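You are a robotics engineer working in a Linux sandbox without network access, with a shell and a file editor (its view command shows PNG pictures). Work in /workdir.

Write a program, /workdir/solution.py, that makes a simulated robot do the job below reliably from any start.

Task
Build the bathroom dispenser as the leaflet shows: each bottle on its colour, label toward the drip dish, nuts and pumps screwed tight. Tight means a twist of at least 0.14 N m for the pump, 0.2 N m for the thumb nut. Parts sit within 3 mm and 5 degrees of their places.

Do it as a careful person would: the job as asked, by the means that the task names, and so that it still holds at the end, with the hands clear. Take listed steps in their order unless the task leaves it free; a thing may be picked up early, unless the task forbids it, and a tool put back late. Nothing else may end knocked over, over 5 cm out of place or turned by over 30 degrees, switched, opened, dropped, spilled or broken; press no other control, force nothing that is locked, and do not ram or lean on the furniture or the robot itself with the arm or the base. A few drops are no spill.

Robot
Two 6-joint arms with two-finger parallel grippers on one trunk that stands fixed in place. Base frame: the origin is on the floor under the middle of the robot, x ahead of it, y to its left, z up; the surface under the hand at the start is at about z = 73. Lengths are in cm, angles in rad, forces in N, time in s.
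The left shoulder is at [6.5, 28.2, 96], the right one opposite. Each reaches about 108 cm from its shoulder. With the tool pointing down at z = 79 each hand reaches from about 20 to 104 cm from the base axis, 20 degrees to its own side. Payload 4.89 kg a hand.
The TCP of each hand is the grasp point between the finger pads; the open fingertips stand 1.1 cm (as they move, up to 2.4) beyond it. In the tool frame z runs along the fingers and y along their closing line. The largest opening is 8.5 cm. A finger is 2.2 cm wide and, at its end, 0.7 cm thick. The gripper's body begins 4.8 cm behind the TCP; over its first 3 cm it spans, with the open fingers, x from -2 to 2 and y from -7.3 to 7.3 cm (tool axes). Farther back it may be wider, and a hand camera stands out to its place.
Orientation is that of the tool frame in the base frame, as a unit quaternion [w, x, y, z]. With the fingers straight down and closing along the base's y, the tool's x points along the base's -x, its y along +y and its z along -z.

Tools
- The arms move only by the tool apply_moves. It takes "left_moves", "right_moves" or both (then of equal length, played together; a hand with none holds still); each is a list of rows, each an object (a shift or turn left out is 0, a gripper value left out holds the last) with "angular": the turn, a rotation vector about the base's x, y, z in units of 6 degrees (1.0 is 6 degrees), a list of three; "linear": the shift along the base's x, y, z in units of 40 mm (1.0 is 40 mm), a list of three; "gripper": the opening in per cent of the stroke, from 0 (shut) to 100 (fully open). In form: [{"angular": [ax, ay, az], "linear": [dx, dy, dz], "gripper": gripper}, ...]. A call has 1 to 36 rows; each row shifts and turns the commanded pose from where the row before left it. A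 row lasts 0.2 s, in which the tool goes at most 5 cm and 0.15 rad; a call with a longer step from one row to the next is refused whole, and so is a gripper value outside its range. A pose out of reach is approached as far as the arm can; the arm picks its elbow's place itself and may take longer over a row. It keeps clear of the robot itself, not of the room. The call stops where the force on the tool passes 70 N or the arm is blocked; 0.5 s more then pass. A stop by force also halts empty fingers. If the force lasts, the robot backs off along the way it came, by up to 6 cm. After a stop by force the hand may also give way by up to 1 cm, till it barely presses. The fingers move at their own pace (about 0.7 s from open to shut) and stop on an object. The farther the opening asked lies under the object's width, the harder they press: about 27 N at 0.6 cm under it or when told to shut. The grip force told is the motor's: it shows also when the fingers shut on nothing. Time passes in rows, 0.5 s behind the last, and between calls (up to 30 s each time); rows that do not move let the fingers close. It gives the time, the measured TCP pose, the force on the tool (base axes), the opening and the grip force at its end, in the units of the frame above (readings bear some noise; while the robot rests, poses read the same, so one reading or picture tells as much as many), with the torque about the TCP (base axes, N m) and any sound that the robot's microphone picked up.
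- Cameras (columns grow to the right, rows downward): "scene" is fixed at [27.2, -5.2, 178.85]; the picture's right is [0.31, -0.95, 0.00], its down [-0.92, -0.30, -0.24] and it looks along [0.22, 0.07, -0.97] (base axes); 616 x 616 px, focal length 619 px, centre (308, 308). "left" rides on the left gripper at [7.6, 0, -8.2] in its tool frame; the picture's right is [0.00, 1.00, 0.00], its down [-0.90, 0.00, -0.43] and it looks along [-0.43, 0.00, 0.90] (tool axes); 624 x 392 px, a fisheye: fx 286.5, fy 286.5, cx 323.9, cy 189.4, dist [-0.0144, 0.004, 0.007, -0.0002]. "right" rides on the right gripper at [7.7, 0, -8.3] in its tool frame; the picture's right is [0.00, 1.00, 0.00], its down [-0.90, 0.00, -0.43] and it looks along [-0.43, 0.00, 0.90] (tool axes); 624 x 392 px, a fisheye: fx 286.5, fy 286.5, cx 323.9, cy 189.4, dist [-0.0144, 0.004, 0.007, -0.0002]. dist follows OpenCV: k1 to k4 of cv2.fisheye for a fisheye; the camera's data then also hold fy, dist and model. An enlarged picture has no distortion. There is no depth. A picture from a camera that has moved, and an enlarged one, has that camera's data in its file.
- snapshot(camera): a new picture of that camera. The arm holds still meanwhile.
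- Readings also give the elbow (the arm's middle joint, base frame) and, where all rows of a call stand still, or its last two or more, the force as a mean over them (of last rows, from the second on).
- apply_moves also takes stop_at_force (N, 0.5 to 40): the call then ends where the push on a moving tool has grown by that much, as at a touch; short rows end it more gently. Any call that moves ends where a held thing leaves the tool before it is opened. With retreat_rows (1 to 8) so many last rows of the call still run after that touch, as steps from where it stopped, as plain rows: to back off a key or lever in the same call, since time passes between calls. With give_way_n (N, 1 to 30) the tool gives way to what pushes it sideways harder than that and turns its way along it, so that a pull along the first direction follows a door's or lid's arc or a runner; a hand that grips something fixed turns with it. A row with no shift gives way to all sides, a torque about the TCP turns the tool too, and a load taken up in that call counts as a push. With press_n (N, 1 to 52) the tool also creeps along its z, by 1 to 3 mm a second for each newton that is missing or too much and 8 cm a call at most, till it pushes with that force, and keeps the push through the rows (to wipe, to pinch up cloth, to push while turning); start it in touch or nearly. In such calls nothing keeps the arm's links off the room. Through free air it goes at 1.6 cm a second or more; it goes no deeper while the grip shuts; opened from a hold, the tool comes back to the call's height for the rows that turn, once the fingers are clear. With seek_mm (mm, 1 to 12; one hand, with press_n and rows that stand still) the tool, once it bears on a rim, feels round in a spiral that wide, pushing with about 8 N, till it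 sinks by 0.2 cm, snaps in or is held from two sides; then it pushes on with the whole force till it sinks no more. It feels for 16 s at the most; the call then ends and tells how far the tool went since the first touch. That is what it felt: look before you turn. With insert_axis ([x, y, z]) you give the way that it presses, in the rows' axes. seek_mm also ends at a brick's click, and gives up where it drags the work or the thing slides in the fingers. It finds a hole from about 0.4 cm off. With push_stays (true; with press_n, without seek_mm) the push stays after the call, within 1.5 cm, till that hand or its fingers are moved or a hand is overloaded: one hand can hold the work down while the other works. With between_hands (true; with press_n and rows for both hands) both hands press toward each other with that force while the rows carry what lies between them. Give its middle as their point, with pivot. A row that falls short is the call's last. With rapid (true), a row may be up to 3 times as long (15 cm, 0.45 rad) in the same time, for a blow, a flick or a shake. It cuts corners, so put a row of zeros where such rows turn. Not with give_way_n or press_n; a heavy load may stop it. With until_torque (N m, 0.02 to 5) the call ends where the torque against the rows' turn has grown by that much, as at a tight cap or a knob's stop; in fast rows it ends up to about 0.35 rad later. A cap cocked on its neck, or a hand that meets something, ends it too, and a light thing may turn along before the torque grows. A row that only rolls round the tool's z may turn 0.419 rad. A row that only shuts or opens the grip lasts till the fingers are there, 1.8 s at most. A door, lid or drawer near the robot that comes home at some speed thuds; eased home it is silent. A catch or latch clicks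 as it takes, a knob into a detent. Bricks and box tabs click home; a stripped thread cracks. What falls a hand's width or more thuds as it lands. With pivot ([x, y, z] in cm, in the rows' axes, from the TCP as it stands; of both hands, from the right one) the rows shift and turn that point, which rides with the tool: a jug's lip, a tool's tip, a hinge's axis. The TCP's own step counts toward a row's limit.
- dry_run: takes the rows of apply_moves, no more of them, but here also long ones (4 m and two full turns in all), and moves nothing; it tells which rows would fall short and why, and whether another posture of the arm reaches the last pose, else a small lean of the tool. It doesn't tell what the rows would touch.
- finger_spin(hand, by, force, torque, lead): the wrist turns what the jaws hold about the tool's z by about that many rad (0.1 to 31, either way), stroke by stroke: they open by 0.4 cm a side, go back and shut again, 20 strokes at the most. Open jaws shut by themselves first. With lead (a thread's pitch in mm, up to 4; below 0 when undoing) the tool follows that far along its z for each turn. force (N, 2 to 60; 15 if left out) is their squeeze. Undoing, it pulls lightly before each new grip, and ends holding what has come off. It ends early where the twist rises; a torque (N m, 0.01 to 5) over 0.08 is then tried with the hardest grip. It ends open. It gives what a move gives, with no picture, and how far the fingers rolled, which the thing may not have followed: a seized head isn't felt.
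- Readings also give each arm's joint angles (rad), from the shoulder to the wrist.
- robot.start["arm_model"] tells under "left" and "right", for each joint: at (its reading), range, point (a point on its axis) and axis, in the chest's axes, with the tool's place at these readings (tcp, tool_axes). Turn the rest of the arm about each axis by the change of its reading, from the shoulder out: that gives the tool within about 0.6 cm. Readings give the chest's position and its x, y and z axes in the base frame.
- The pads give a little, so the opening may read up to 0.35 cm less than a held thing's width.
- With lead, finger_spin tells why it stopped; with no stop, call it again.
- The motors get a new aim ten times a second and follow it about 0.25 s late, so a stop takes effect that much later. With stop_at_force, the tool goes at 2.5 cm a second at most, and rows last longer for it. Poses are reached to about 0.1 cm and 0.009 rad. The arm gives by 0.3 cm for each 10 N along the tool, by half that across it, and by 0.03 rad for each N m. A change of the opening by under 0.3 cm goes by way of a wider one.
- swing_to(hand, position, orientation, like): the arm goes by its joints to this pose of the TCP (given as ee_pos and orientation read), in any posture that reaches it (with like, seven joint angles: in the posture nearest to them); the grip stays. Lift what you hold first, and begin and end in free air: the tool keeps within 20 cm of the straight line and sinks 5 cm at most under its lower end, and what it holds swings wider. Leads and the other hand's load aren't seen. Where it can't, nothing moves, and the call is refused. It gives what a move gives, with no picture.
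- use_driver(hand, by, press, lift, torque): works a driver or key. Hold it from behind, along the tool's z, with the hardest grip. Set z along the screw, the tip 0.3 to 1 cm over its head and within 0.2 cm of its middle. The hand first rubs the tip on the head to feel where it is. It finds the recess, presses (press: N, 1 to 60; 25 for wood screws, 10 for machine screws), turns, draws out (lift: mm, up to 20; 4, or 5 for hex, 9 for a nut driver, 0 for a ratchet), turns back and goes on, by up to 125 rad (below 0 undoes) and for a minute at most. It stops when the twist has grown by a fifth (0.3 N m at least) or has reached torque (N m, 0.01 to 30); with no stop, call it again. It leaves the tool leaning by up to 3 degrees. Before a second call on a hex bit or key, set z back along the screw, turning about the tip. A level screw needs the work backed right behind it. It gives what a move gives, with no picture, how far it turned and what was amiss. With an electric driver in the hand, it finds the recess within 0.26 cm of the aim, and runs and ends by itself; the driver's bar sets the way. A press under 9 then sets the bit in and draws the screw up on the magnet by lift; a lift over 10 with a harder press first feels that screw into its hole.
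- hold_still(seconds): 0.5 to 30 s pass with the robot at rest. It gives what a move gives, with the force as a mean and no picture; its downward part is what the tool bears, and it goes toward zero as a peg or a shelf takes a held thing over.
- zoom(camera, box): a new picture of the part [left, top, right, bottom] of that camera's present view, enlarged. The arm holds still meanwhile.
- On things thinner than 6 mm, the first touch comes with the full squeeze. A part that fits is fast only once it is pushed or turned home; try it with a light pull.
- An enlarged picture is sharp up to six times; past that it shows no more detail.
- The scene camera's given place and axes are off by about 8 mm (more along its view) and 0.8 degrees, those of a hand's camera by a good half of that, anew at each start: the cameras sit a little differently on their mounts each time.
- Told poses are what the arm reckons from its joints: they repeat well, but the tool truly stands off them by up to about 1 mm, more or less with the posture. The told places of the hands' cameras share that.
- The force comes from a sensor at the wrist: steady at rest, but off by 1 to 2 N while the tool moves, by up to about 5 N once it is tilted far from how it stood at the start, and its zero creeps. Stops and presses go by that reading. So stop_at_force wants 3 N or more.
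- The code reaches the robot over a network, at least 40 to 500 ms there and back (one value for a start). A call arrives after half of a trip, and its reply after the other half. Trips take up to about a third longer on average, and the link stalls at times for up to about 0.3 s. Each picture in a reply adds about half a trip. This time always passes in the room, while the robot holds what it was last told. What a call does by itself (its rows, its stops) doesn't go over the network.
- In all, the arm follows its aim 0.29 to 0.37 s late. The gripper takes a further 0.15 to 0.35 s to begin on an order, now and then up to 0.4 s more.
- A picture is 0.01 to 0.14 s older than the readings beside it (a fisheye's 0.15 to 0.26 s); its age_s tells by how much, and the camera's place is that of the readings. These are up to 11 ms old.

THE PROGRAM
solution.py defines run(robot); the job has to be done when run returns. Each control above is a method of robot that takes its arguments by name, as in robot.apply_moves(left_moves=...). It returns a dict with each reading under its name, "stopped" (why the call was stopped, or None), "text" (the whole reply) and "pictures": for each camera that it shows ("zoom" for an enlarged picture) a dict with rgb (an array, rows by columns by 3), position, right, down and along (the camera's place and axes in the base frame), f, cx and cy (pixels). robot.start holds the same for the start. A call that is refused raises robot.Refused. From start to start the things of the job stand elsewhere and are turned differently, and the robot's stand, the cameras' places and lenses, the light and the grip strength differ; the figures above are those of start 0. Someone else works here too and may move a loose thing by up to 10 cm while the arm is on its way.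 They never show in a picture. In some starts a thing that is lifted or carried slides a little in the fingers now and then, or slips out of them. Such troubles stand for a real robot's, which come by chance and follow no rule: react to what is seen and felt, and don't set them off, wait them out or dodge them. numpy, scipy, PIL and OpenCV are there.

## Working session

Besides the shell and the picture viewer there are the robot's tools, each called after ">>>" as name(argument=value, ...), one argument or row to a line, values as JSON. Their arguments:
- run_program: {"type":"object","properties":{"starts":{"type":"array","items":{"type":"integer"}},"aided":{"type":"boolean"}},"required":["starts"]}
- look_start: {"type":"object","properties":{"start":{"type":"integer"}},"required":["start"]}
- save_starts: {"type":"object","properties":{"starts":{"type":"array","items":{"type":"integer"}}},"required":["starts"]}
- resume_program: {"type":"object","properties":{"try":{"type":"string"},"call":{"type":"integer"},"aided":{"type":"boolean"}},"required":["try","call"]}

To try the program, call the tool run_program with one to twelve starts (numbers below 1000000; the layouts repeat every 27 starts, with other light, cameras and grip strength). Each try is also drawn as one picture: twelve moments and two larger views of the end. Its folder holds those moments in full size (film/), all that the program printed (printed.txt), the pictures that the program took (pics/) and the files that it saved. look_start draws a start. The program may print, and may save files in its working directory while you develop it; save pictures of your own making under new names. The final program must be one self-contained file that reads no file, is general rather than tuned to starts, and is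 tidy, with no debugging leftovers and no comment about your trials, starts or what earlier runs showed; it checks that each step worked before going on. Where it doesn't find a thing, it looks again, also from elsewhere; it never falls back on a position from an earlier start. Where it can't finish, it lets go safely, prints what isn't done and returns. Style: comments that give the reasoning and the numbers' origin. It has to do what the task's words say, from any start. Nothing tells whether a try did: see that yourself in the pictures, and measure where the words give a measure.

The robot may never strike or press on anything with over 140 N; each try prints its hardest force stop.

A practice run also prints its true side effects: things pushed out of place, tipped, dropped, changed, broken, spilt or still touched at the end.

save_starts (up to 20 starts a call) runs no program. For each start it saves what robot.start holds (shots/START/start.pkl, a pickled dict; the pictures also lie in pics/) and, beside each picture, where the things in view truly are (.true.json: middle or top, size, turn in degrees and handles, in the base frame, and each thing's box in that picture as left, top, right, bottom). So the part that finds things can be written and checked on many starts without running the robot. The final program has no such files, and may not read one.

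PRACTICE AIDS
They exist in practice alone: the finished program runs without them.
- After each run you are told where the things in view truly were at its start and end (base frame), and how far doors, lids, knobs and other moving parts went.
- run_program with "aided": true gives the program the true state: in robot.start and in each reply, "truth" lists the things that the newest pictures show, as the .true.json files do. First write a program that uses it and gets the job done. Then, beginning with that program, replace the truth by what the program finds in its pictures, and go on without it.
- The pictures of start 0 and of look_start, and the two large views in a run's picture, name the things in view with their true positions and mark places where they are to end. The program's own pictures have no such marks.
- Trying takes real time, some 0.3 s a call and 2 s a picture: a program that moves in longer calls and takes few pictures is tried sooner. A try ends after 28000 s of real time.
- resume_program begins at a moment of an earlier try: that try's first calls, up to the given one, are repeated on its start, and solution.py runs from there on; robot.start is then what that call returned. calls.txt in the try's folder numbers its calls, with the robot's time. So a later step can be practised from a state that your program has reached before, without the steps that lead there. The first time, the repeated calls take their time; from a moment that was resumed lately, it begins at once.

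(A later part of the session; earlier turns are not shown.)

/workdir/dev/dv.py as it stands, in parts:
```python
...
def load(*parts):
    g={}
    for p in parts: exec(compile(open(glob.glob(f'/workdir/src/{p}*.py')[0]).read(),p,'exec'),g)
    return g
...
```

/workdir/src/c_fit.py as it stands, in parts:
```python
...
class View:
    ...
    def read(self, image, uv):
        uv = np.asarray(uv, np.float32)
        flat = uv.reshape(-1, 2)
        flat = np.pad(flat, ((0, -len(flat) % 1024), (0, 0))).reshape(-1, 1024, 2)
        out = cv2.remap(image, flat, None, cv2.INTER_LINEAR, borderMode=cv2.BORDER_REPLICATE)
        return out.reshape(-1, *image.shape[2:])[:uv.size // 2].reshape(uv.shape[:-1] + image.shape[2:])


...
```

```bash
cd /workdir; cat dev/lib0.py dev/dv.py dev/m.py dev/mont.py; cat dev/dims2.py; cat dev/dims.py
```

```text
import numpy as np, time, pickle, os
from scipy.spatial.transform import Rotation as Rot
def qR(q): return Rot.from_quat([q[1],q[2],q[3],q[0]]).as_matrix()
def Rq(R):
    q=Rot.from_matrix(R).as_quat(); return [float(q[3]),float(q[0]),float(q[1]),float(q[2])]
def rv(v): return Rot.from_rotvec(v).as_matrix()
def Rz(d): return rv([0,0,np.radians(d)])
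def Ry(d): return rv([0,np.radians(d),0])
def Rx(d): return rv([np.radians(d),0,0])
DOWN=np.diag([-1.,1,-1])
class H:
    def __init__(s,robot): s.r=robot; s.last=robot.start
    def pose(s,h): return np.array(s.last[h+'_ee_pos']),qR(s.last[h+'_orientation'])
    def rows(s,h,p,R,g=None,step=4.5,n=None):
        p0,R0=s.pose(h); R=R0 if R is None else R
        d=np.array(p,float)-p0; w=Rot.from_matrix(R@R0.T).as_rotvec()
        n=n or max(1,int(np.ceil(max(np.linalg.norm(d)/step,np.linalg.norm(w)/0.14))))
        row={'linear':list(map(float,d/n/4)),'angular':list(map(float,np.degrees(w)/n/6))}
        if g is not None: row['gripper']=float(g)
        return [dict(row) for _ in range(n)]
    def do(s,name,**k):
        t=time.time(); r=getattr(s.r,name)(**k)
        if 'left_ee_pos' in r: s.last=r
        s.dt=time.time()-t
        return r
    def go(s,h,p,R=None,g=None,step=4.5,n=None,**k):
        rows=s.rows(h,p,R,g,step,n)
        r=s.do('apply_moves',**{h+'_moves':rows},**k)
        s.say(h,'go')
        return r
    def grip(s,h,g):
        r=s.do('apply_moves',**{h+'_moves':[{'gripper':float(g)}]}); s.say(h,'grip'); return r
    def say(s,h,t=''):
        r=s.last
        print(t,h,r['clock'],r[h+'_ee_pos'],r[h+'_orientation'],'F',r[h+'_contact_force'],'T',r[h+'_torque'],'op',r[h+'_opening'],r[h+'_grip_force'],'stop',r['stopped'],'dt %.1f'%s.dt)
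    def zoom(s,c,box): return s.do('zoom',camera=c,box=list(box))
    def snap(s,c): return s.do('snapshot',camera=c)
def campose(c,look,yaw,pitch=0):
    "tool pose that has the camera at distance look above; tool yawed, pitched"
    pass
CAMP=np.array([7.65,0,-8.25]); CAMA=np.array([-0.43,0,0.9028])
def fish(pic,P):
    P=np.atleast_2d(P)-pic['position']; x,y,z=P@pic['right'],P@pic['down'],P@pic['along']
    if pic.get('model')!='fisheye': return np.c_[pic['cx']+pic['f']*x/z,pic['cy']+pic['f']*y/z]
    r=np.hypot(x,y); th=np.arctan2(r,z); k=pic['dist']; td=th*(1+k[0]*th**2+k[1]*th**4+k[2]*th**6+k[3]*th**8)
    return np.c_[pic['cx']+pic['f']*td*x/(r+1e-9),pic['cy']+pic['fy']*td*y/(r+1e-9)]
def look(h,hand,T,dist,yaw,elev,half):
    "camera looks at T from dist; elev 90 = straight down; yaw = heading of the view"
    R=Rz(yaw)@Ry(elev-64.53)@DOWN
    p=np.array(T)-dist*(R@CAMA)-R@CAMP
    h.go(hand,p,R)
    c=h.r.start['pictures'][hand]; w=c['f']*np.arctan(half/dist)
    return h.zoom(hand,[c['cx']-w,c['cy']-w,c['cx']+w,c['cy']+w])
import json,glob,os,sys,cv2,numpy as np
def load(*parts):
    g={}
    for p in parts: exec(compile(open(glob.glob(f'/workdir/src/{p}*.py')[0]).read(),p,'exec'),g)
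    return g
def pic(path):
    d=json.load(open(path[:-4]+'.json')); d['rgb']=cv2.imread(path)[:,:,::-1].copy(); return d
def draw(G,view,items,sc=1,others=(),box=None):
    m=view.rgb[:,:,::-1].copy()
    if sc!=1: m=cv2.resize(m,None,fx=sc,fy=sc,interpolation=cv2.INTER_CUBIC)
    for sh,T in items:
        P,_=G['outline'](sh,T,view,others)
        if len(P):
            for u in view.project(P)[0]:
                u=(u+.5)*sc-.5
                cv2.circle(m,(int(round(u[0]*8)),int(round(u[1]*8))),6,(255,0,255),-1,cv2.LINE_AA,3)
    return m
def tile(ims,cols,out='/workdir/dev/v.png',sc=1):
    H=max(m.shape[0] for m in ims); W=max(m.shape[1] for m in ims)
    rows=(len(ims)+cols-1)//cols
    o=np.zeros((rows*H,cols*W,3),np.uint8)
    for i,m in enumerate(ims): o[i//cols*H:i//cols*H+m.shape[0],i%cols*W:i%cols*W+m.shape[1]]=m
    if sc!=1: o=cv2.resize(o,None,fx=sc,fy=sc,interpolation=cv2.INTER_AREA)
    cv2.imwrite(out,o)
import cv2,numpy as np,json,pickle
for k in range(3):
    ims=[cv2.imread(f'shots/{i}/pics/000_scene.png') for i in range(k*9,k*9+9)]
    ims=[cv2.putText(m,str(k*9+j),(10,40),0,1.2,(0,0,255),2) for j,m in enumerate(ims)]
    cv2.imwrite(f'dev/m{k}.png',np.vstack([np.hstack(ims[r*3:r*3+3]) for r in range(3)]))
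for i in range(27):
    s=pickle.load(open(f'shots/{i}/start.pkl','rb'))
    T={}
    for c in ['scene','left','right']:
        for t in json.load(open(f'shots/{i}/pics/000_{c}.true.json'))['things']:
            T[(t['name'],tuple(t['centre']))]=t
    p=s['pictures']['scene']
    print(i,'L',s['left_ee_pos'],'R',s['right_ee_pos'],'cam',p['position'],np.round(p['along'],2),p['f'],s['chest position'])
    print('   ','; '.join(f"{n.split()[0] if 'bottle' in n else n.split()[-1]} {c[0]},{c[1]},{c[2]} {int(t['yaw'])}"+(f"/{t['tilt']}" if t['tilt'] else '') for (n,c),t in sorted(T.items()) if n.split()[-1] in('bottle','sleeve','dish','bar','nut','pump','base')))
import sys,cv2,numpy as np
out=sys.argv[1]; cols=int(sys.argv[2]); sc=float(sys.argv[3]); fs=sys.argv[4:]
ims=[]
for f in fs:
    m=cv2.imread(f); m=cv2.resize(m,None,fx=sc,fy=sc,interpolation=cv2.INTER_AREA) if sc!=1 else m
    cv2.putText(m,f.split('/')[-1][:-4],(4,16),0,0.55,(0,0,255),2); ims.append(m)
H=max(m.shape[0] for m in ims); W=max(m.shape[1] for m in ims)
rows=(len(ims)+cols-1)//cols
o=np.zeros((rows*H,cols*W,3),np.uint8)
for i,m in enumerate(ims): o[i//cols*H:i//cols*H+m.shape[0],i%cols*W:i%cols*W+m.shape[1]]=m
cv2.imwrite(out,o)
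from dims import *
mount[:]=np.load('dev/mount0.npy')
V5=[View(pic(f),mount) for f in sorted(glob.glob('runs/005_start0/pics/*zoom.png'))[:10]]
O=np.array([-.07,-.08,.04])
ims=[]
def show(sh,T,vs):
    for v in vs: ims.append(draw(G,v,[(sh,T)]))
def bottle(d):
    r=d['r'];w=d['w'];E=[rectangle(w-r,w-r,d['h']-r,radius=r),rectangle(w-r,w-r,r,radius=r)]
    for i in(-1,1):
        for j in(-1,1): E.append(line((i*(w-r),j*(w-r),.5),(i*(w-r),j*(w-r),10),r))
    E+=[circle(d['ri'],d['top']),circle(d['ro'],d['top']-d['dz']),line((0,0,11),(0,0,12.6),d['rn'])]
    return Shape([box((-w+r,w-r),(-w,w),(r,d['h']-r)),box((-w,w),(-w+r,w-r),(r,d['h']-r)),box((-w+r,w-r),(-w+r,w-r),(0,d['h'])),cylinder(d['rn'],(10,d['top']-d['dz']))],E)
D,T=dimfit(bottle,dict(r=.3,w=2.3,h=10.6,ri=.85,ro=1.15,top=12.8,dz=.05,rn=1.15),upright(*O+(68.4,6.9,73),16),V[16:19]+V[2:4]+V[6:7],fixed=('r','dz'));show(bottle(D),T,V[16:19])
def pump(d):
    E=[line((0,0,-8.6),(0,0,0),d['rt']),circle(d['rc'],0),circle(d['ri'],0),circle(d['rc'],d['c1']),line((0,0,0.1),(0,0,1.5),d['rc']),line((0,0,1.9),(0,0,3),d['rs']),
       circle(d['rh'],d['h0']),circle(d['rh'],d['h1']),line((0,0,3.2),(0,0,4.2),d['rh']),line((1.1,0,d['nz']),(3.1,0,d['nz']),d['nr']),line((d['nl'],-.2,d['nz']),(d['nl'],.2,d['nz']),step=.09),line((d['nl'],0,d['nz']-.2),(d['nl'],0,d['nz']+.2),step=.09),circle(.15,d['tip'])]
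    return Shape([cylinder(d['rt'],(-8.8,0)),cylinder(d['rc'],(0,d['c1'])),cylinder(d['rs'],(1,3.5)),cylinder(d['rh'],(d['h0'],d['h1'])),rod((0,0,d['nz']),(d['nl'],0,d['nz']),d['nr'])],E)
Dp=dict(rt=.25,rc=1.62,ri=1.35,c1=1.7,rs=.4,rh=1.1,h0=3.0,h1=4.3,nz=3.8,nr=.35,nl=3.35,tip=-9)
ax=np.array([np.cos(np.radians(74.5))*np.cos(np.radians(10)),np.sin(np.radians(74.5))*np.cos(np.radians(10)),-np.sin(np.radians(10))])
Tp=pose((67.9,-3.6,74.65),frame(ax,np.array([1,-.27,-.1])))
vs=V[19:22]+[V[14],V5[4]]
Tp,s=fit(pump(Dp),Tp,vs,(5,5,5,1,1,.3),(0,0,4,1,1,0));print(s)
Tp,s=fit(pump(Dp),Tp,vs,(5,5,5,1,1,.3),(2,2,15,.2,.2,.2),axes=Tp[:3,:3]);print(s)
Dp,Tp=dimfit(pump,Dp,Tp,vs,spread=(.1,.1,.1,.3,.3,.3));print(tilt_of(Tp),Tp[:3,:3].round(2));show(pump(Dp),Tp,V[19:22])
def nut(d):
    return Shape([cylinder(d['r'],(0,d['h'])),cylinder(d['r3'],(0,d['h3']))],[circle(d['r'],0),circle(d['r'],d['h']),circle(d['r2'],d['h']),circle(d['r3'],d['h3']),line((0,0,.1),(0,0,1.3),d['r'])])
vs=V[26:28]+V5[7:9]
D,T=dimfit(nut,dict(r=1.3,h=1.4,r2=1.05,r3=.85,h3=1.8),upright(*O+(41.3,-15.5,73)),vs);show(nut(D),T,V[26:28])
def sleeve(d):
    return Shape([cylinder(d['r'],(0,d['h']))],[circle(d['r'],0),circle(d['r'],d['h']),circle(d['ri'],d['h']),line((0,0,.1),(0,0,10.3),d['r'])])
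for x in (60,66.9):
    D,T=dimfit(sleeve,dict(r=.85,h=10.5,ri=.5),upright(*O+(x,-14.5,73.8)),V[22:26]+V5[5:7],spread=(.02,.02,1e-4,.2,.2,1e-4))
def board(d): return Shape([box((-d['a'],d['a']),(-d['b'],d['b']),(0,d['h']))],[rectangle(d['a'],d['b'],d['h']),rectangle(d['a'],d['b'],0)])
Db,Tb=dimfit(board,dict(a=5.9,b=1.9,h=.8),upright(*O+(63.5,-14.5,73)),V[22:26]+V5[5:7]);ims.append(draw(G,V[22],[(sleeve(D),T),(board(Db),Tb)]))
def rack(d): return Shape([box((-d['a'],d['a']),(-d['b'],d['b']),(0,d['h']))],[rectangle(d['a'],d['b'],d['h']),rectangle(d['a'],d['b'],0)]+[circle(d['r'],d['h'],k*d['p']) for k in(-1,0,1)]+[line((i*d['a'],j*d['b'],0),(i*d['a'],j*d['b'],9)) for i in(-1,1) for j in(-1,1)])
Dr=dict(a=11,b=2,h=9.5,r=.45,p=7.5);vs=V[24:26]+[V5[6],V5[9]]
T,s=fit(rack(Dr),upright(55.5,-24.8,73),vs,(.001,.001,1,1,1,1),(0,0,1,1.5,1,1));print(T[:3,3],s);Dr['h']+=T[2,3]-73.04;T[2,3]=73.04
D,T=dimfit(rack,Dr,T,vs);show(rack(D),T,[V[24]])
def bar(d): return Shape([box((-2.1,2.1),(-13,13),(-.8,0))],[rectangle(d['a'],d['b'],0)]+[circle(d['R'],0,0,k*d['p']) for k in(-1,0,1)]+[circle(d['r'],0,0,k*d['q']) for k in(-1,1)])
D,T=dimfit(bar,dict(a=2.1,b=13,R=1.37,p=6,r=.5,q=11.6),upright(*O+(42,6,75)),V[:10]+[V[28],V5[2]],spread=(.01,.01,.02,.2,.2,.2));show(bar(D),T,[V[28]])
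def dish(d): return Shape([],[rectangle(d['a'],d['b'],1.8),rectangle(d['a']-d['w'],d['b']-d['w'],1.8)])
D,T=dimfit(dish,dict(a=1.8,b=8.5,w=.25),upright(*O+(53.1,25.1,73),88),V[:10],spread=(.01,.01,.02,.2,.2,.2))
tile(ims,4,sc=.75)
tile([V[29].rgb[:,:,::-1],V[30].rgb[:,:,::-1]],2,out='dev/v2.png')
import sys; sys.path.insert(0,'/workdir/dev')
from dv import *
G=load('a_','c_'); globals().update({k:v for k,v in G.items() if not k.startswith('__')})
mount=np.eye(4); mount[2,3]=-1.15; mount[0,3]=0.45
files=sorted(glob.glob('runs/006_start0/pics/*zoom.png'))
V=[View(pic(f),mount) for f in files]
def base(d):
    E=[rectangle(d['hx'],d['hy'],d['h'],step=.4)]
    S=[box((-6,6),(-13.5,13.5),(0,d['h']))]
    def fr(x,y,ox,oy,w,z):
        E.append(rectangle(ox,oy,z,x,y));E.append(rectangle(ox-w,oy-w,z,x,y))
        for s in (-1,1):
            S.append(box((x+s*ox,x+s*(ox-w)),(y-oy,y+oy),(d['h'],z))); S.append(box((x-ox,x+ox),(y+s*oy,y+s*(oy-w)),(d['h'],z)))
    for k in (-1,0,1):
        fr(d['px'],k*d['pitch'],d['po'],d['po'],d['pw'],d['pz']); E.append(rectangle(d['c'],d['c'],d['h'],d['px'],k*d['pitch']))
    fr(d['dx'],0,d['dox'],d['doy'],d['dw'],d['dz'])
    for s in (-1,1):
        E.append(line((d['qx'],s*d['qy'],2),(d['qx'],s*d['qy'],13),d['qr'])); S.append(cylinder(d['qr'],(1,d['qz']),d['qx'],s*d['qy']))
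        E.append(circle(d['tr'],d['qz'],d['qx'],s*d['qy']))
    return Shape(S,E)
D=dict(hx=5.97,hy=13.47,h=2.0,px=2.6,pitch=6,po=2.66,pw=.16,pz=3.3,c=2,dx=-3.5,dox=2.15,doy=8.85,dw=.16,dz=2.8,qx=2.6,qy=11.6,qr=.35,qz=14.4,tr=.25)
def dimfit(fn,D,T,views,fixed=(),cal=False,spread=(1e-4,1e-4,.02,.2,.2,1e-4),others=(),iters=((.2,.12),(.1,.06),(.05,.03))):
    D={k:v+(0 if k in fixed else 0.0013*np.random.rand()+.0005) for k,v in D.items()}; keys=[k for k in D if k not in fixed]
    for blurs in iters:
        sh=fn(D); scans=[];Js=[]
        dE=[]
        for k in keys:
            e=fn({**D,k:D[k]+1e-5}).edges
            if len(e)!=len(sh.edges): e=2*sh.edges-fn({**D,k:D[k]-1e-5}).edges
            dE.append(e)
        for v in views:
            s=Scan(sh,T,v,0.7,others)
            if s.count<8: continue
            def pts(e):
                P,t=carry(T,e[:,:3]),e[:,3:6]@T[:3,:3].T
                return P+e[:,6:]*unit(np.cross(t,P-v.eye))
            P0=pts(sh.edges); idx=np.argmin(((s.P[:,None]-P0[None])**2).sum(2),1)
            Jd=np.stack([((pts(e)-P0)[idx]/1e-5*s.slope).sum(1) for e in dE],1) if keys else np.zeros((s.count,0))
            Jm=-s.jacobian(v.eye)@np.kron(np.eye(2),v.T[:3,:3])
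            scans.append(s);Js.append(np.c_[s.jacobian(T[:3,3]),Jm,Jd])
        sp=np.r_[spread,np.array([.02]*3+[1]*3)*(1 if cal else 1e-5),[.3]*len(keys)]
        x=settle(scans,Js,sp,np.zeros(len(sp)),blurs)
        T=nudged(T,x[:6]); mount[:]=mount@nudged(np.eye(4),x[6:12])
        for k,dx in zip(keys,x[12:]): D[k]+=dx
    print({k:round(float(v),3) for k,v in D.items()},'\n T',T[:3,3].round(3),np.degrees(rotvec(T[:3,:3])).round(2),'sup',[round(float(support([s])),2) for s in scan_all(fn(D),T,views,.2,others)])
    return D,T
if __name__=='__main__':
    T=upright(56,6,73)
    for v in V[:0]:
        Tv,s=fit(base(D),T,[v],(.3,.3,1,1,1,1),(0,0,1,1,1,1)); print(Tv[:3,3].round(2),round(s,2))
    D,T=dimfit(base,D,T,V[:10],fixed=list(D),cal=True,spread=(.01,.01,.02,.5,.5,.5),iters=((.4,.3),(.3,.2),(.2,.12),(.1,.06)))
    D,T=dimfit(base,D,T,V[:16],fixed=('hy','qz'),cal=True,spread=(.01,.01,.02,.5,.5,.5))
    D,T=dimfit(base,D,T,V[:16],fixed=('hy','qz'),cal=True,spread=(.01,.01,.02,.5,.5,.5))
    print(mount[:3,3],np.degrees(rotvec(mount[:3,:3]))); np.save('dev/mount0.npy',mount)
    for v in V[:16]:
        Tv,s=fit(base(D),T,[v],(.001,.001,1,1,1,.001)); print(Tv[:3,3].round(2),round(yaw_of(Tv),2),round(s,2))
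    tile([draw(G,V[i],[(base(D),T)]) for i in (0,2,10,11,13,14)],3,sc=.8)
```

```bash
cd /workdir; python3 dev/m.py; cat dev/e4.py; python3 - <<'E'
import pickle,json
s=pickle.load(open('shots/0/start.pkl','rb'))
print(s.keys()); print(json.dumps(s['arm_model'])); print({k:v for k,v in s['pictures']['right'].items() if k!='rgb'})
print(open('shots/0/pics/000_scene.true.json').read()[:3500])
E
```

```text
0 L [55.02, 30.53, 104.28] R [51.18, -22.88, 103.21] cam [ 27.2   -5.2  178.85] [ 0.22  0.07 -0.97] 619.2 [-0.01, 0.01, 96.0]
    conditioner 68.4,6.9,79.4 16; base 56.0,6.0,80.2 -90; dish 53.1,25.1,73.9 178; bar 42.0,6.0,74.6 -90; pump 67.9,-5.8,75.1 -148/100; pump 68.8,-21.5,74.4 16/90; pump 72.5,-23.2,75.1 113/100; shampoo 54.9,32.6,79.4 -21; shower 43.1,34.4,79.4 -117; sleeve 60.0,-14.5,79.0 90; sleeve 66.9,-14.5,79.0 90; nut 41.3,-15.5,74.0 -67; nut 57.6,-19.7,74.0 17
1 L [54.47, 13.14, 105.16] R [65.77, -39.58, 100.95] cam [ 15.96  59.64 136.69] [ 0.49 -0.67 -0.56] 547.3 [-0.02, 0.0, 96.01]
    conditioner 60.1,23.4,79.4 3; base 61.0,1.0,80.2 -90; dish 76.6,5.4,73.9 -94; bar 47.0,1.0,74.6 -90; pump 70.2,-44.1,79.2 92/150; pump 79.4,-27.3,74.4 -169/90; pump 80.5,-7.9,75.2 -158/92; shampoo 76.1,28.7,79.4 21; shower 48.9,21.2,79.4 -37; sleeve 65.0,-19.5,79.0 90; sleeve 72.0,-19.5,79.0 90; nut 39.2,10.4,74.0 63; nut 44.0,-32.4,74.0 -75
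2 L [54.7, 12.26, 109.96] R [60.37, -28.89, 107.49] cam [ 25.11 -24.79 186.02] [ 0.24  0.15 -0.96] 529.3 [-0.01, 0.01, 96.01]
    conditioner 43.5,22.1,79.4 -82; base 56.0,-4.0,80.2 -90; dish 68.1,16.7,73.9 104; bar 42.6,-4.2,74.6 -90; pump 54.6,-23.9,74.7 -61/90; pump 69.6,-13.3,74.3 22/90; pump 85.4,-41.5,75.1 -147/100; shampoo 52.7,25.6,79.4 115; shower 43.0,14.4,79.4 -124; sleeve 60.0,-24.5,79.0 90; sleeve 67.0,-24.5,79.0 91; nut 35.9,-14.7,74.0 -157; nut 39.6,-33.0,74.0 163
3 L [56.55, 22.1, 102.48] R [59.28, -30.09, 100.58] cam [  8.84 -61.98 135.93] [ 0.51  0.67 -0.55] 582.6 [-0.01, -0.03, 95.98]
    conditioner 52.2,28.0,79.4 59; base 61.0,6.0,80.2 -90; dish 81.7,33.1,73.9 123; bar 47.0,6.0,74.6 -90; pump 45.2,-21.0,74.4 -28/90; pump 45.2,-15.6,75.1 -160/100; pump 60.4,-15.5,75.1 -57/100; shampoo 75.3,19.6,79.4 -142; shower 49.8,42.3,79.4 7; sleeve 65.0,-14.5,79.0 90; sleeve 72.0,-14.5,79.0 90; nut 50.4,-15.9,74.0 -93; nut 82.5,-27.0,74.0 -40
4 L [72.39, 31.03, 99.59] R [63.75, -32.38, 100.1] cam [  2.17  68.82 148.39] [ 0.46 -0.6  -0.66] 667.1 [-0.02, 0.0, 96.0]
    conditioner 41.6,18.4,79.4 98; dish 73.7,34.5,73.9 -162; bar 42.6,1.1,74.6 -91; pump 39.1,-26.3,75.1 -84/100; pump 70.4,-6.2,75.1 -130/100; pump 80.7,-31.6,75.1 -33/100; shampoo 55.0,25.2,79.4 -149; shower 53.0,37.2,79.4 -96; sleeve 60.0,-19.5,79.0 90; sleeve 67.0,-19.5,79.0 90; nut 50.7,-24.2,74.0 -80; nut 66.5,13.8,74.0 -14
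5 L [53.93, 15.26, 97.66] R [65.14, -31.69, 103.66] cam [ 27.34   4.34 183.76] [ 0.27 -0.03 -0.96] 629.7 [-0.02, 0.0, 96.01]
    conditioner 74.7,-8.6,79.4 -108; base 61.0,-4.0,80.2 -90; dish 72.9,10.7,73.9 -83; bar 47.0,-4.0,74.6 -90; pump 44.1,-22.9,75.6 -10/100; pump 50.5,-36.5,80.2 -111; pump 80.6,-37.6,76.3 -50/127; shampoo 76.3,32.3,79.4 -154; shower 60.3,25.1,79.4 -19; sleeve 65.0,-24.5,79.0 90; sleeve 72.0,-24.5,79.0 90; nut 56.1,-24.9,74.0 -108; nut 83.2,-27.1,74.0 -65
6 L [57.99, 18.89, 107.09] R [49.69, -33.28, 107.43] cam [-12.8  119.31 183.02] [ 0.41 -0.7  -0.58] 846.2 [-0.01, 0.01, 95.99]
    conditioner 74.4,20.7,79.4 -72; base 66.0,-9.0,80.2 -90; dish 71.6,11.7,73.9 -161; bar 52.0,-9.0,74.6 -90; pump 53.8,-27.9,75.1 44/100; pump 80.5,-14.1,75.1 -106/100; pump 83.2,-40.0,75.1 151/100; shampoo 70.9,30.3,79.4 -172; shower 56.7,14.7,79.4 23; sleeve 70.0,-29.5,79.0 90; sleeve 77.0,-29.5,79.0 90; nut 47.3,-31.1,74.0 5; nut 64.9,-32.1,74.0 33
7 L [62.85, 45.22, 106.39] R [52.49, -19.78, 97.89] cam [ 25.63 -54.94 187.77] [ 0.3   0.55 -0.78] 846.2 [0.0, 0.01, 96.01]
    conditioner 64.9,48.5,79.4 -30; dish 79.9,29.5,73.9 -108; bar 52.1,11.3,74.6 -91; pump 62.3,-8.9,74.1 43/86; pump 74.9,-22.5,80.2 -36/1; pump 77.6,-3.8,74.4 -76/90; shampoo 64.2,35.0,79.4 5; shower 52.0,31.6,79.4 141; sleeve 70.0,-9.5,79.0 90; sleeve 77.0,-9.5,79.0 90; nut 46.3,7.2,74.0 52; nut 57.4,-11.9,74.0 130
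8 L [52.18, 30.08, 104.68] R [66.96, -30.31, 107.0] cam [ 42.1  -17.37 175.4 ] [ 0.27  0.21 -0.94] 667.8 [-0.0, 0.02, 95.99]
    conditioner 69.0,38.6,79.4 71; base 71.0,11.0,80.2 -90; dish 90.9,43.4,73.9 -138; bar 57.0,11.0,74.6 -90; pump 68.6,-16.0,80.2 156/4; pump 78.1,-23.9,74.4 -88/90; pump 84.5,5.0,75.1 74/100; shampoo 83.6,25.2,79.4 -19; shower 62.0,30.1,79.4 -19; sleeve 75.0,-9.5,79.0 90; sleeve 82.0,-9.5,79.0 90; nut 90.6,-17.3,74.0 87; nut 96.9,-15.1,74.0 53
9 L [66.08, 21.05, 98.97] R [52.02, -29.81, 98.11] cam [ 26.44  78.21 149.34] [ 0.21 -0.69 -0.7 ] 678.3 [0.01, -0.01, 96.03]
    conditioner 40.1,31.7,79.4 -135; base 56.0,1.0,80.2 -90; dish 64.8,24.8,73.9 -41; bar 42.0,1.0,74.6 -90; pump 38.1,-29.4,75.1 -145/100; pump 38.3,-17.4,75.1 139/100; pump 75.0,-27.5,75.1 6/100; shampoo 48.0,24.6,79.4 7; shower 53.9,40.7,79.4 74; sleeve 60.0,-19.5,79.0 90; sleeve 67.0,-19.5,79.0 90; nut 39.2,18.2,74.0 39; nut 52.7,-20.9,74.0 0
10 L [61.97, 12.8, 104.71] R [58.52, -31.57, 102.78] cam [  3.89  85.11 166.9 ] [ 0.43 -0.67 -0.61] 834.9 [-0.01, -0.01, 96.0]
    conditioner 49.8,15.3,79.4 -87; base 61.0,-4.0,80.2 -90; dish 78.6,30.1,73.9 -175; bar 47.0,-4.0,74.6 -90; pump 71.9,-14.9,73.8 -27/82; pump 72.7,-6.1,75.1 32/100; pump 73.0,-35.2,74.6 18/94; shampoo 72.8,7.8,79.4 132; shower 57.2,19.2,79.4 22; sleeve 65.0,-24.5,79.0 90; sleeve 72.0,-24.5,79.0 90; nut 48.4,-25.9,74.0 179; nut 72.7,-29.4,74.0 145
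11 L [53.02, 18.06, 105.52] R [55.29, -37.0, 103.06] cam [ 29.23 104.77 169.12] [ 0.25 -0.74 -0.62] 846.2 [-0.01, 0.01, 95.99]
    conditioner 58.0,34.2,79.4 60; base 71.0,1.0,80.2 -90; dish 79.3,38.8,73.9 -36; bar 57.0,1.0,74.6 -90; pump 54.3,-16.7,75.2 -47/101; pump 57.1,-29.6,74.5 6/90; pump 86.6,-30.2,75.1 103/100; shampoo 82.2,12.6,79.4 77; shower 68.6,24.1,79.4 -105; sleeve 75.0,-19.5,79.0 90; sleeve 82.0,-19.5,79.0 90; nut 61.8,20.4,74.0 -149; nut 86.7,-25.4,74.0 73
12 L [66.74, 23.14, 100.96] R [65.88, -37.14, 99.03] cam [ 29.63 -26.48 174.87] [ 0.22  0.26 -0.94] 681.4 [-0.02, -0.01, 96.0]
    conditioner 45.5,13.4,79.4 -106; dish 69.5,36.2,73.9 148; bar 42.0,-4.0,74.6 -90; pump 36.5,-26.4,75.1 -156/100; pump 49.8,-23.2,74.4 122/90; pump 70.0,-15.7,75.1 -118/100; shampoo 55.8,21.7,79.4 153; shower 44.6,29.4,79.4 -29; sleeve 60.0,-24.5,79.0 90; sleeve 67.0,-24.5,79.0 90; nut 49.4,-23.0,74.0 -35; nut 69.2,-6.2,74.0 -106
13 L [63.69, 14.74, 98.16] R [55.26, -37.63, 102.93] cam [ 30.53 -92.94 185.43] [ 0.2   0.6  -0.78] 846.2 [0.01, -0.0, 96.01]
    conditioner 45.0,14.0,79.4 -171; base 61.0,-9.0,80.2 -90; dish 76.7,-5.5,73.9 83; bar 47.0,-9.0,74.6 -90; pump 42.0,-37.4,75.1 80/100; pump 55.8,-28.1,75.1 96/100; pump 74.6,-13.4,75.1 37/100; shampoo 64.4,22.3,79.4 -40; shower 45.3,25.6,79.4 32; sleeve 65.0,-29.5,79.0 90; sleeve 72.0,-29.5,79.0 90; nut 40.6,-22.7,74.0 -134; nut 80.1,-42.4,74.0 7
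14 L [55.06, 10.41, 102.26] R [56.54, -40.93, 106.5] cam [ 27.26  64.54 147.56] [ 0.28 -0.64 -0.72] 582.7 [-0.01, 0.01, 96.03]
    conditioner 55.6,15.5,79.4 -24; base 61.0,-4.0,80.2 -90; dish 86.4,26.0,73.9 115; bar 47.0,-4.0,74.6 -90; pump 44.8,-37.6,75.4 87/105; pump 50.1,-22.3,75.1 -43/100; pump 72.7,-6.0,74.6 134/94; shampoo 52.1,22.9,79.4 -88; shower 55.2,29.8,79.4 -77; sleeve 65.0,-24.5,79.0 90; sleeve 72.0,-24.5,79.0 90; nut 43.2,15.3,74.0 88; nut 74.9,-16.7,74.0 83
15 L [66.28, 30.89, 100.23] R [63.53, -14.88, 102.56] cam [ 24.   130.78 159.4 ] [ 0.19 -0.8  -0.56] 846.2 [0.01, -0.0, 95.99]
    conditioner 52.4,36.7,79.4 142; base 56.0,16.0,80.2 -90; dish 72.5,54.5,73.9 -121; bar 42.0,16.0,74.6 -90; pump 44.8,-16.0,80.3 -166/1; pump 67.2,4.3,74.6 105/94; pump 68.4,-20.1,74.6 -37/95; shampoo 71.7,16.5,79.4 -27; shower 63.6,35.5,79.4 173; sleeve 60.0,-4.5,79.0 90; sleeve 67.0,-4.5,79.0 90; nut 48.3,-7.3,74.0 -158; nut 71.7,-11.1,74.0 -112
16 L [61.0, 28.3, 98.44] R [51.28, -22.66, 100.05] cam [ 10.55 -83.24 221.46] [ 0.36  0.53 -0.77] 846.2 [-0.0, -0.01, 96.0]
    conditioner 61.6,30.9,79.4 45; base 71.0,6.0,80.2 -90; dish 90.2,38.2,73.9 -116; bar 57.0,6.0,74.6 -90; pump 49.0,-14.2,74.4 174/90; pump 73.6,-22.1,80.2 -71/4; pump 86.1,-21.6,75.1 92/100; shampoo 73.5,35.0,79.4 150; shower 75.8,25.5,79.4 173; sleeve 75.0,-14.5,79.0 90; sleeve 82.0,-14.5,79.0 90; nut 50.8,-1.7,74.0 48; nut 82.2,-3.6,74.0 -161
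17 L [53.41, 16.88, 101.24] R [63.71, -27.81, 105.83] cam [ 58.69 -83.78 142.59] [ 0.11  0.79 -0.61] 567.8 [-0.02, 0.01, 96.01]
    conditioner 60.8,22.3,79.4 -23; base 71.0,-4.0,80.2 -90; dish 71.1,23.5,73.9 108; bar 57.0,-4.0,74.6 -90; pump 54.4,-37.4,75.1 -88/100; pump 83.2,-17.6,75.7 89/100; pump 94.8,-33.0,75.1 -147/100; shampoo 82.3,34.1,79.4 85; shower 60.8,32.1,79.4 -92; sleeve 75.0,-24.5,79.0 90; sleeve 82.0,-24.5,79.0 90; nut 56.4,-22.4,74.0 -33; nut 68.0,-26.2,74.0 -9
18 L [65.28, 30.29, 104.39] R [68.79, -29.71, 98.47] cam [ 23.51  67.41 135.89] [ 0.46 -0.71 -0.53] 613.7 [-0.01, -0.01, 96.0]
    conditioner 72.7,35.8,79.4 -101; dish 83.4,11.6,73.9 89; bar 57.0,1.0,74.6 -90; pump 51.5,-27.5,75.1 91/100; pump 63.3,-19.2,74.4 -64/90; pump 71.7,-19.5,74.8 -172/96; shampoo 63.4,20.1,79.4 160; shower 71.7,26.1,79.4 52; sleeve 75.0,-19.5,79.0 90; sleeve 82.0,-19.5,79.0 90; nut 50.4,-3.7,74.0 19; nut 93.7,-22.6,74.0 -128
19 L [64.0, 33.72, 98.29] R [51.17, -22.88, 105.15] cam [ 24.63  19.49 172.57] [ 0.24 -0.22 -0.94] 565.5 [-0.01, 0.01, 95.99]
    conditioner 47.0,24.0,79.4 152; base 61.0,6.0,80.2 -90; dish 74.7,26.2,73.9 2; bar 47.0,6.0,74.6 -90; pump 43.6,-14.7,75.1 -83/100; pump 46.1,-27.6,74.4 167/90; pump 75.6,13.6,74.6 12/93; shampoo 59.5,36.1,79.4 6; shower 66.0,34.0,79.4 178; sleeve 65.0,-14.5,79.0 90; sleeve 72.0,-14.5,79.0 90; nut 76.5,20.3,74.0 -47; nut 77.5,-26.0,74.0 64
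20 L [63.13, 26.47, 102.31] R [59.36, -21.68, 106.85] cam [ 19.7   80.19 146.63] [ 0.45 -0.61 -0.65] 653.6 [0.0, 0.0, 96.0]
    conditioner 83.9,21.4,79.4 -21; base 71.0,11.0,80.2 -90; dish 81.1,49.5,73.9 -109; bar 57.0,11.0,74.6 -90; pump 54.6,-9.9,75.1 7/100; pump 59.8,-18.0,80.2 2/1; pump 79.6,-26.2,75.1 161/100; shampoo 71.2,30.5,79.4 -95; shower 56.6,29.1,79.4 6; sleeve 75.0,-9.5,79.0 90; sleeve 82.0,-9.5,79.0 90; nut 81.9,0.6,74.0 -71; nut 93.8,-7.2,74.0 -156
21 L [58.11, 19.55, 105.54] R [58.69, -21.32, 107.56] cam [  0.83  98.43 159.53] [ 0.42 -0.68 -0.6 ] 846.2 [-0.0, 0.0, 96.0]
    conditioner 41.7,27.6,79.4 19; base 61.0,6.0,80.2 -90; dish 79.0,33.4,73.9 157; bar 47.0,6.0,74.6 -90; pump 50.1,-11.2,74.7 49/94; pump 72.4,-2.6,74.6 136/94; pump 76.6,-27.4,74.4 23/90; shampoo 59.3,25.3,79.4 -165; shower 43.4,37.7,79.4 -140; sleeve 65.0,-14.6,79.0 87; sleeve 72.0,-14.5,79.0 90; nut 40.7,-9.2,74.0 -63; nut 71.3,6.9,74.0 -18
22 L [55.62, 35.83, 101.38] R [54.41, -13.58, 110.17] cam [ 52.22  72.12 162.24] [ 0.21 -0.62 -0.76] 613.8 [-0.0, 0.0, 95.98]
    conditioner 82.7,13.5,79.4 99; base 71.0,11.0,80.2 -90; dish 76.3,33.5,73.9 -41; bar 57.0,11.0,74.6 -90; pump 69.1,-19.5,80.2 -90; pump 77.8,-22.3,80.2 69/2; pump 90.9,-16.6,75.1 144/100; shampoo 72.8,47.1,79.4 88; shower 60.7,42.3,79.4 137; sleeve 75.0,-9.5,79.0 90; sleeve 82.0,-9.5,79.0 90; nut 69.0,-10.7,74.0 -52; nut 84.3,6.0,74.0 -29
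23 L [60.49, 33.81, 106.35] R [55.79, -21.71, 104.12] cam [ 21.03   7.24 172.44] [ 0.38 -0.01 -0.92] 657.8 [0.01, 0.01, 96.0]
    conditioner 56.8,29.9,79.4 -28; base 66.0,11.0,80.2 -90; dish 78.6,11.5,73.9 -89; bar 52.0,11.0,74.6 -90; pump 45.9,-5.6,73.8 -33/90; pump 47.7,-19.9,75.1 90/100; pump 56.7,-2.0,74.5 -159/82; shampoo 70.9,29.8,79.4 48; shower 61.3,39.1,79.4 -159; sleeve 69.9,-9.5,79.0 88; sleeve 77.0,-9.5,79.0 90; nut 77.8,-14.6,74.0 146; nut 77.8,-3.6,74.0 17
24 L [65.11, 28.62, 110.33] R [58.47, -29.86, 108.26] cam [ 26.3   66.52 145.25] [ 0.35 -0.65 -0.68] 610.6 [0.0, 0.0, 96.0]
    conditioner 79.9,18.2,79.4 10; dish 70.5,27.3,73.9 -107; bar 52.0,1.0,74.6 -90; pump 46.6,-32.4,74.9 23/107; pump 50.6,-23.4,75.1 -62/100; pump 65.2,-33.1,80.1 29/6; shampoo 48.9,28.2,79.4 117; shower 58.9,26.9,79.4 -102; sleeve 70.0,-19.5,79.0 90; sleeve 77.0,-19.5,79.0 90; nut 61.8,-17.2,74.0 1; nut 80.7,-1.7,74.0 99
25 L [62.22, 20.85, 100.5] R [58.88, -26.67, 107.93] cam [-22.18 -88.77 214.01] [ 0.49  0.46 -0.74] 846.2 [-0.01, 0.0, 96.0]
    conditioner 44.2,21.0,79.4 -169; base 56.0,-4.0,80.2 -90; dish 64.3,30.1,73.9 -10; bar 42.0,-4.0,74.6 -90; pump 43.4,-22.2,75.1 -172/100; pump 51.4,-25.4,75.1 -47/100; pump 74.7,-29.9,74.8 83/90; shampoo 79.1,25.6,79.4 32; shower 64.8,21.8,79.4 -148; sleeve 60.0,-24.5,79.0 90; sleeve 67.0,-24.5,79.0 90; nut 38.0,-32.1,74.0 -109; nut 67.3,-13.5,74.0 -171
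26 L [58.63, 20.95, 99.98] R [55.29, -26.2, 101.2] cam [  -1.29 -166.42  209.49] [ 0.3   0.75 -0.59] 846.2 [-0.02, 0.0, 95.99]
    conditioner 62.6,32.6,79.4 -86; base 66.0,-4.0,80.2 -90; dish 67.6,20.8,73.9 -25; bar 52.0,-4.0,74.6 -90; pump 58.0,-26.0,75.1 -14/100; pump 64.1,-37.2,80.1 -111/7; pump 64.7,-26.4,74.6 145/90; shampoo 53.3,14.5,79.4 92; shower 71.2,34.2,79.4 50; sleeve 70.0,-24.5,79.0 90; sleeve 77.0,-24.5,79.0 90; nut 47.6,-33.2,74.0 -168; nut 95.3,-20.3,74.0 2
def tr(h):
    for t in h.last.get('truth',[]):
        if t['name']=='pump' and t['centre'][1]>-10: print('   ',t['name'],t['centre'],t['yaw'],t['tilt'],[b['yaw'] for b in h.last['truth'] if b['name']=='conditioner bottle'])
def run(robot):
    h=H(robot); h.do('hold_still',seconds=.5);tr(h)
    ah=np.array([.8173,0,-.5762]); ch=np.array([.424,0,.724])
    R2=Rz(-60)@Ry(np.degrees(np.arccos(-ah[2])))@DOWN
    h.go('right',np.array([58.6,6,87.8+.9+10.5])-R2@ch,R2); print(h.last['right_joint angles'])
    h.go('right',np.array([58.6,6,87.8+.9+.5])-R2@ch,R2);tr(h)
    r=h.go('right',np.array([58.6,6,87.8+.9-1.5])-R2@ch,R2,stop_at_force=5);tr(h)
    h.grip('right',60)
    p,R=h.pose('right')
    h.go('right',p-8*R[:,2],R)
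    h.go('right',[58.6,6,97],Rz(100)@DOWN) if 0 else None
    h.go('right',[58.6,6,97],Rz(0)@DOWN)
    h.go('right',[58.6,6,97],Rz(40)@DOWN)
    h.go('right',[58.6,6,89.4]);h.grip('right',0);tr(h)
    n=28
    for k in range(6):
        for j in range(2):
            r=h.do('apply_moves',right_moves=[{'angular':[0,0,-2],'linear':[0,0,-.3/30/4]}]*(n//4),until_torque=.06); h.say('right'); tr(h)
            if r['stopped']: break
        if r['stopped']: break
        n=32 if k%2==0 else 28
        h.grip('right',55)
        h.do('apply_moves',right_moves=[{'linear':[0,0,.8]}]*2+[{}]*2+[{'angular':[0,0,3]}]*10+[{}]*2+[{'linear':[0,0,-.8]}]*2)
        h.grip('right',0)
    for k in range(14):
        r=h.do('apply_moves',right_moves=[{'angular':[0,0,-.5]}]+[{}]*2); p,R=h.pose('right'); print('yaw %.1f'%np.degrees(np.arctan2(-R[1,0],-R[0,0])),r['right_torque'],[l for l in r['text'].split('\n') if not l.startswith(('left','right','chest','clock'))],end=''); tr(h)
dict_keys(['stopped', 'text', 'clock', 'left_ee_pos', 'left_orientation', 'left_contact_force', 'left_torque', 'left_opening', 'left_grip_force', 'left_joint angles', 'left_elbow', 'right_ee_pos', 'right_orientation', 'right_contact_force', 'right_torque', 'right_opening', 'right_grip_force', 'right_joint angles', 'right_elbow', 'chest position', 'chest axes', 'pictures', 'arm_model'])
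{"left": {"at": [-0.03979, 0.01484, 0.0, 1.81392, 1.82841, 1.57027, -0.03927], "range": [[-2.96706, 2.96706], [-1.65806, 1.95477], [0.0, 0.0], [0.03491, 2.86234], [-1.15192, 4.76475], [-2.96706, 2.96706], [-3.05433, 3.05433]], "point": [[6.0, 42.0, 0.0], [6.55, 28.21, 0.0], [6.55, 28.21, 0.0], [6.66, 41.33, 42.5], [44.53, 42.83, 32.49], [45.04, 30.14, 32.49], [55.03, 30.54, 22.49]], "axis": [[0.0, 0.0, -1.0], [-0.0398, 0.9992, 0.0], [0.0, 0.0, 0.0], [-0.0398, 0.9992, 0.0], [0.0398, -0.9992, 0.0], [0.9992, 0.0398, -0.0003], [0.0003, 0.0006, 1.0]], "slides": [false, false, false, false, false, false, false], "tcp": [55.02, 30.53, 8.28], "tool_axes": [[-1.0, -0.0004, 0.0003], [-0.0004, 1.0, -0.0006], [-0.0003, -0.0006, -1.0]]}, "right": {"at": [0.12427, -0.00925, 0.0, 1.86628, 1.85598, 1.57149, 0.12514], "range": [[-2.96706, 2.96706], [-1.65806, 1.95477], [0.0, 0.0], [0.03491, 2.86234], [-1.15192, 4.76475], [-2.96706, 2.96706], [-3.05433, 3.05433]], "point": [[6.0, -42.0, 0.0], [4.29, -28.31, 0.0], [4.29, -28.31, 0.0], [5.52, -41.35, 42.5], [42.84, -36.69, 31.43], [41.27, -24.09, 31.43], [51.18, -22.86, 21.42]], "axis": [[0.0, 0.0, 1.0], [-0.1239, 0.9923, 0.0], [0.0, 0.0, 0.0], [-0.1239, 0.9923, 0.0], [0.1239, -0.9923, 0.0], [-0.9923, -0.1239, 0.0011], [-0.001, -0.0009, -1.0]], "slides": [false, false, false, false, false, false, false], "tcp": [51.16, -22.87, 7.21], "tool_axes": [[-1.0, 0.0009, 0.001], [0.0009, 1.0, -0.0009], [-0.001, -0.0009, -1.0]]}}
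{'position': array([ 43.44, -22.89, 111.5 ]), 'right': array([ 1.6e-03,  1.0e+00, -9.0e-04]), 'down': array([ 0.9029, -0.0011,  0.4298]), 'along': array([ 0.4298, -0.0015, -0.9029]), 'f': 286.5, 'cx': 323.9, 'cy': 189.4, 'fy': 286.5, 'dist': array([-0.0144,  0.004 ,  0.007 , -0.0002]), 'model': 'fisheye', 'age_s': 0.223}
{"time_s": 0.0, "things": [{"name": "shampoo bottle", "centre": [54.9, 32.6, 79.4], "size": [4.6, 4.6, 12.8], "yaw": -21.0, "tilt": 0, "foot_top_z": [73.0, 85.8], "box": [129, 221, 178, 273]}, {"name": "conditioner bottle", "centre": [68.4, 6.9, 79.4], "size": [4.6, 4.6, 12.8], "yaw": 16.0, "tilt": 0, "foot_top_z": [73.0, 85.8], "box": [306, 196, 334, 243]}, {"name": "shower gel bottle", "centre": [43.1, 34.4, 79.4], "size": [4.6, 4.6, 12.8], "yaw": -117.0, "tilt": 0, "foot_top_z": [73.0, 85.8], "box": [92, 282, 145, 332]}, {"name": "teak sleeve", "centre": [60.0, -14.5, 79.0], "size": [1.8, 1.7, 10.5], "yaw": 90.0, "tilt": 0, "foot_top_z": [73.8, 84.3], "box": [416, 285, 438, 311]}, {"name": "teak sleeve", "centre": [66.9, -14.5, 79.0], "size": [1.8, 1.7, 10.5], "yaw": 90.0, "tilt": 0, "foot_top_z": [73.8, 84.3], "box": [426, 246, 448, 275]}, {"name": "drip dish", "centre": [53.1, 25.1, 73.9], "size": [17.0, 3.6, 1.8], "yaw": 178.0, "tilt": 0, "foot_top_z": [73.0, 74.8], "box": [168, 230, 224, 325]}, {"name": "lock bar", "centre": [42.0, 6.0, 74.6], "size": [26.0, 4.2, 0.8], "yaw": -90.0, "tilt": 0, "foot_top_z": [74.2, 75.0], "box": [203, 333, 355, 402]}, {"name": "thumb nut", "centre": [41.3, -15.5, 74.0], "size": [2.7, 2.7, 2.0], "yaw": -67.0, "tilt": 0, "foot_top_z": [73.0, 75.0], "box": [389, 402, 406, 419]}, {"name": "thumb nut", "centre": [57.6, -19.7, 74.0], "size": [2.7, 2.7, 2.0], "yaw": 17.0, "tilt": 0, "foot_top_z": [73.0, 75.0], "box": [438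, 320, 454, 336]}, {"name": "pump", "centre": [68.8, -21.5, 74.4], "size": [3.3, 5.0, 13.3], "yaw": 16.0, "tilt": 90, "foot_top_z": [71.8, 76.9], "box": [439, 258, 512, 280]}, {"name": "pump", "centre": [72.5, -23.2, 75.1], "size": [3.3, 5.0, 13.3], "yaw": 113.0, "tilt": 100, "foot_top_z": [72.0, 78.3], "box": [448, 226, 524, 270]}, {"name": "pump", "centre": [67.9, -5.8, 75.1], "size": [3.3, 5.0, 13.3], "yaw": -148.0, "tilt": 100, "foot_top_z": [72.0, 78.3], "box": [349, 223, 417, 271]}, {"name": "flask handle", "centre": [53.5, 53.8, 78.8], "size": [5.0, 1.8, 11.7], "yaw": -90.0, "tilt": 0, "foot_top_z": [73.0, 84.7], "box": [33, 206, 65, 239]}, {"name": "block battery", "centre": [58.5, -41.5, 73.9], "size": [4.6, 2.6, 1.8], "yaw": -90.0, "tilt": 0, "foot_top_z": [73.0, 74.7]}, {"name": "fuse", "centre": [67.5, -41.5, 74.1], "size": [1.9, 0.9, 2.3], "yaw": -90.0, "tilt": 0, "foot_top_z": [73.0, 75.3]}, {"name": "dispenser base", "centre": [56.0, 6.0, 80.2], "size": [27.0, 12.0, 14.4], "yaw": -90.0, "tilt": 0, "foot_top_z": [73.0, 87.4], "box": [220, 232, 386, 348]}]}
```

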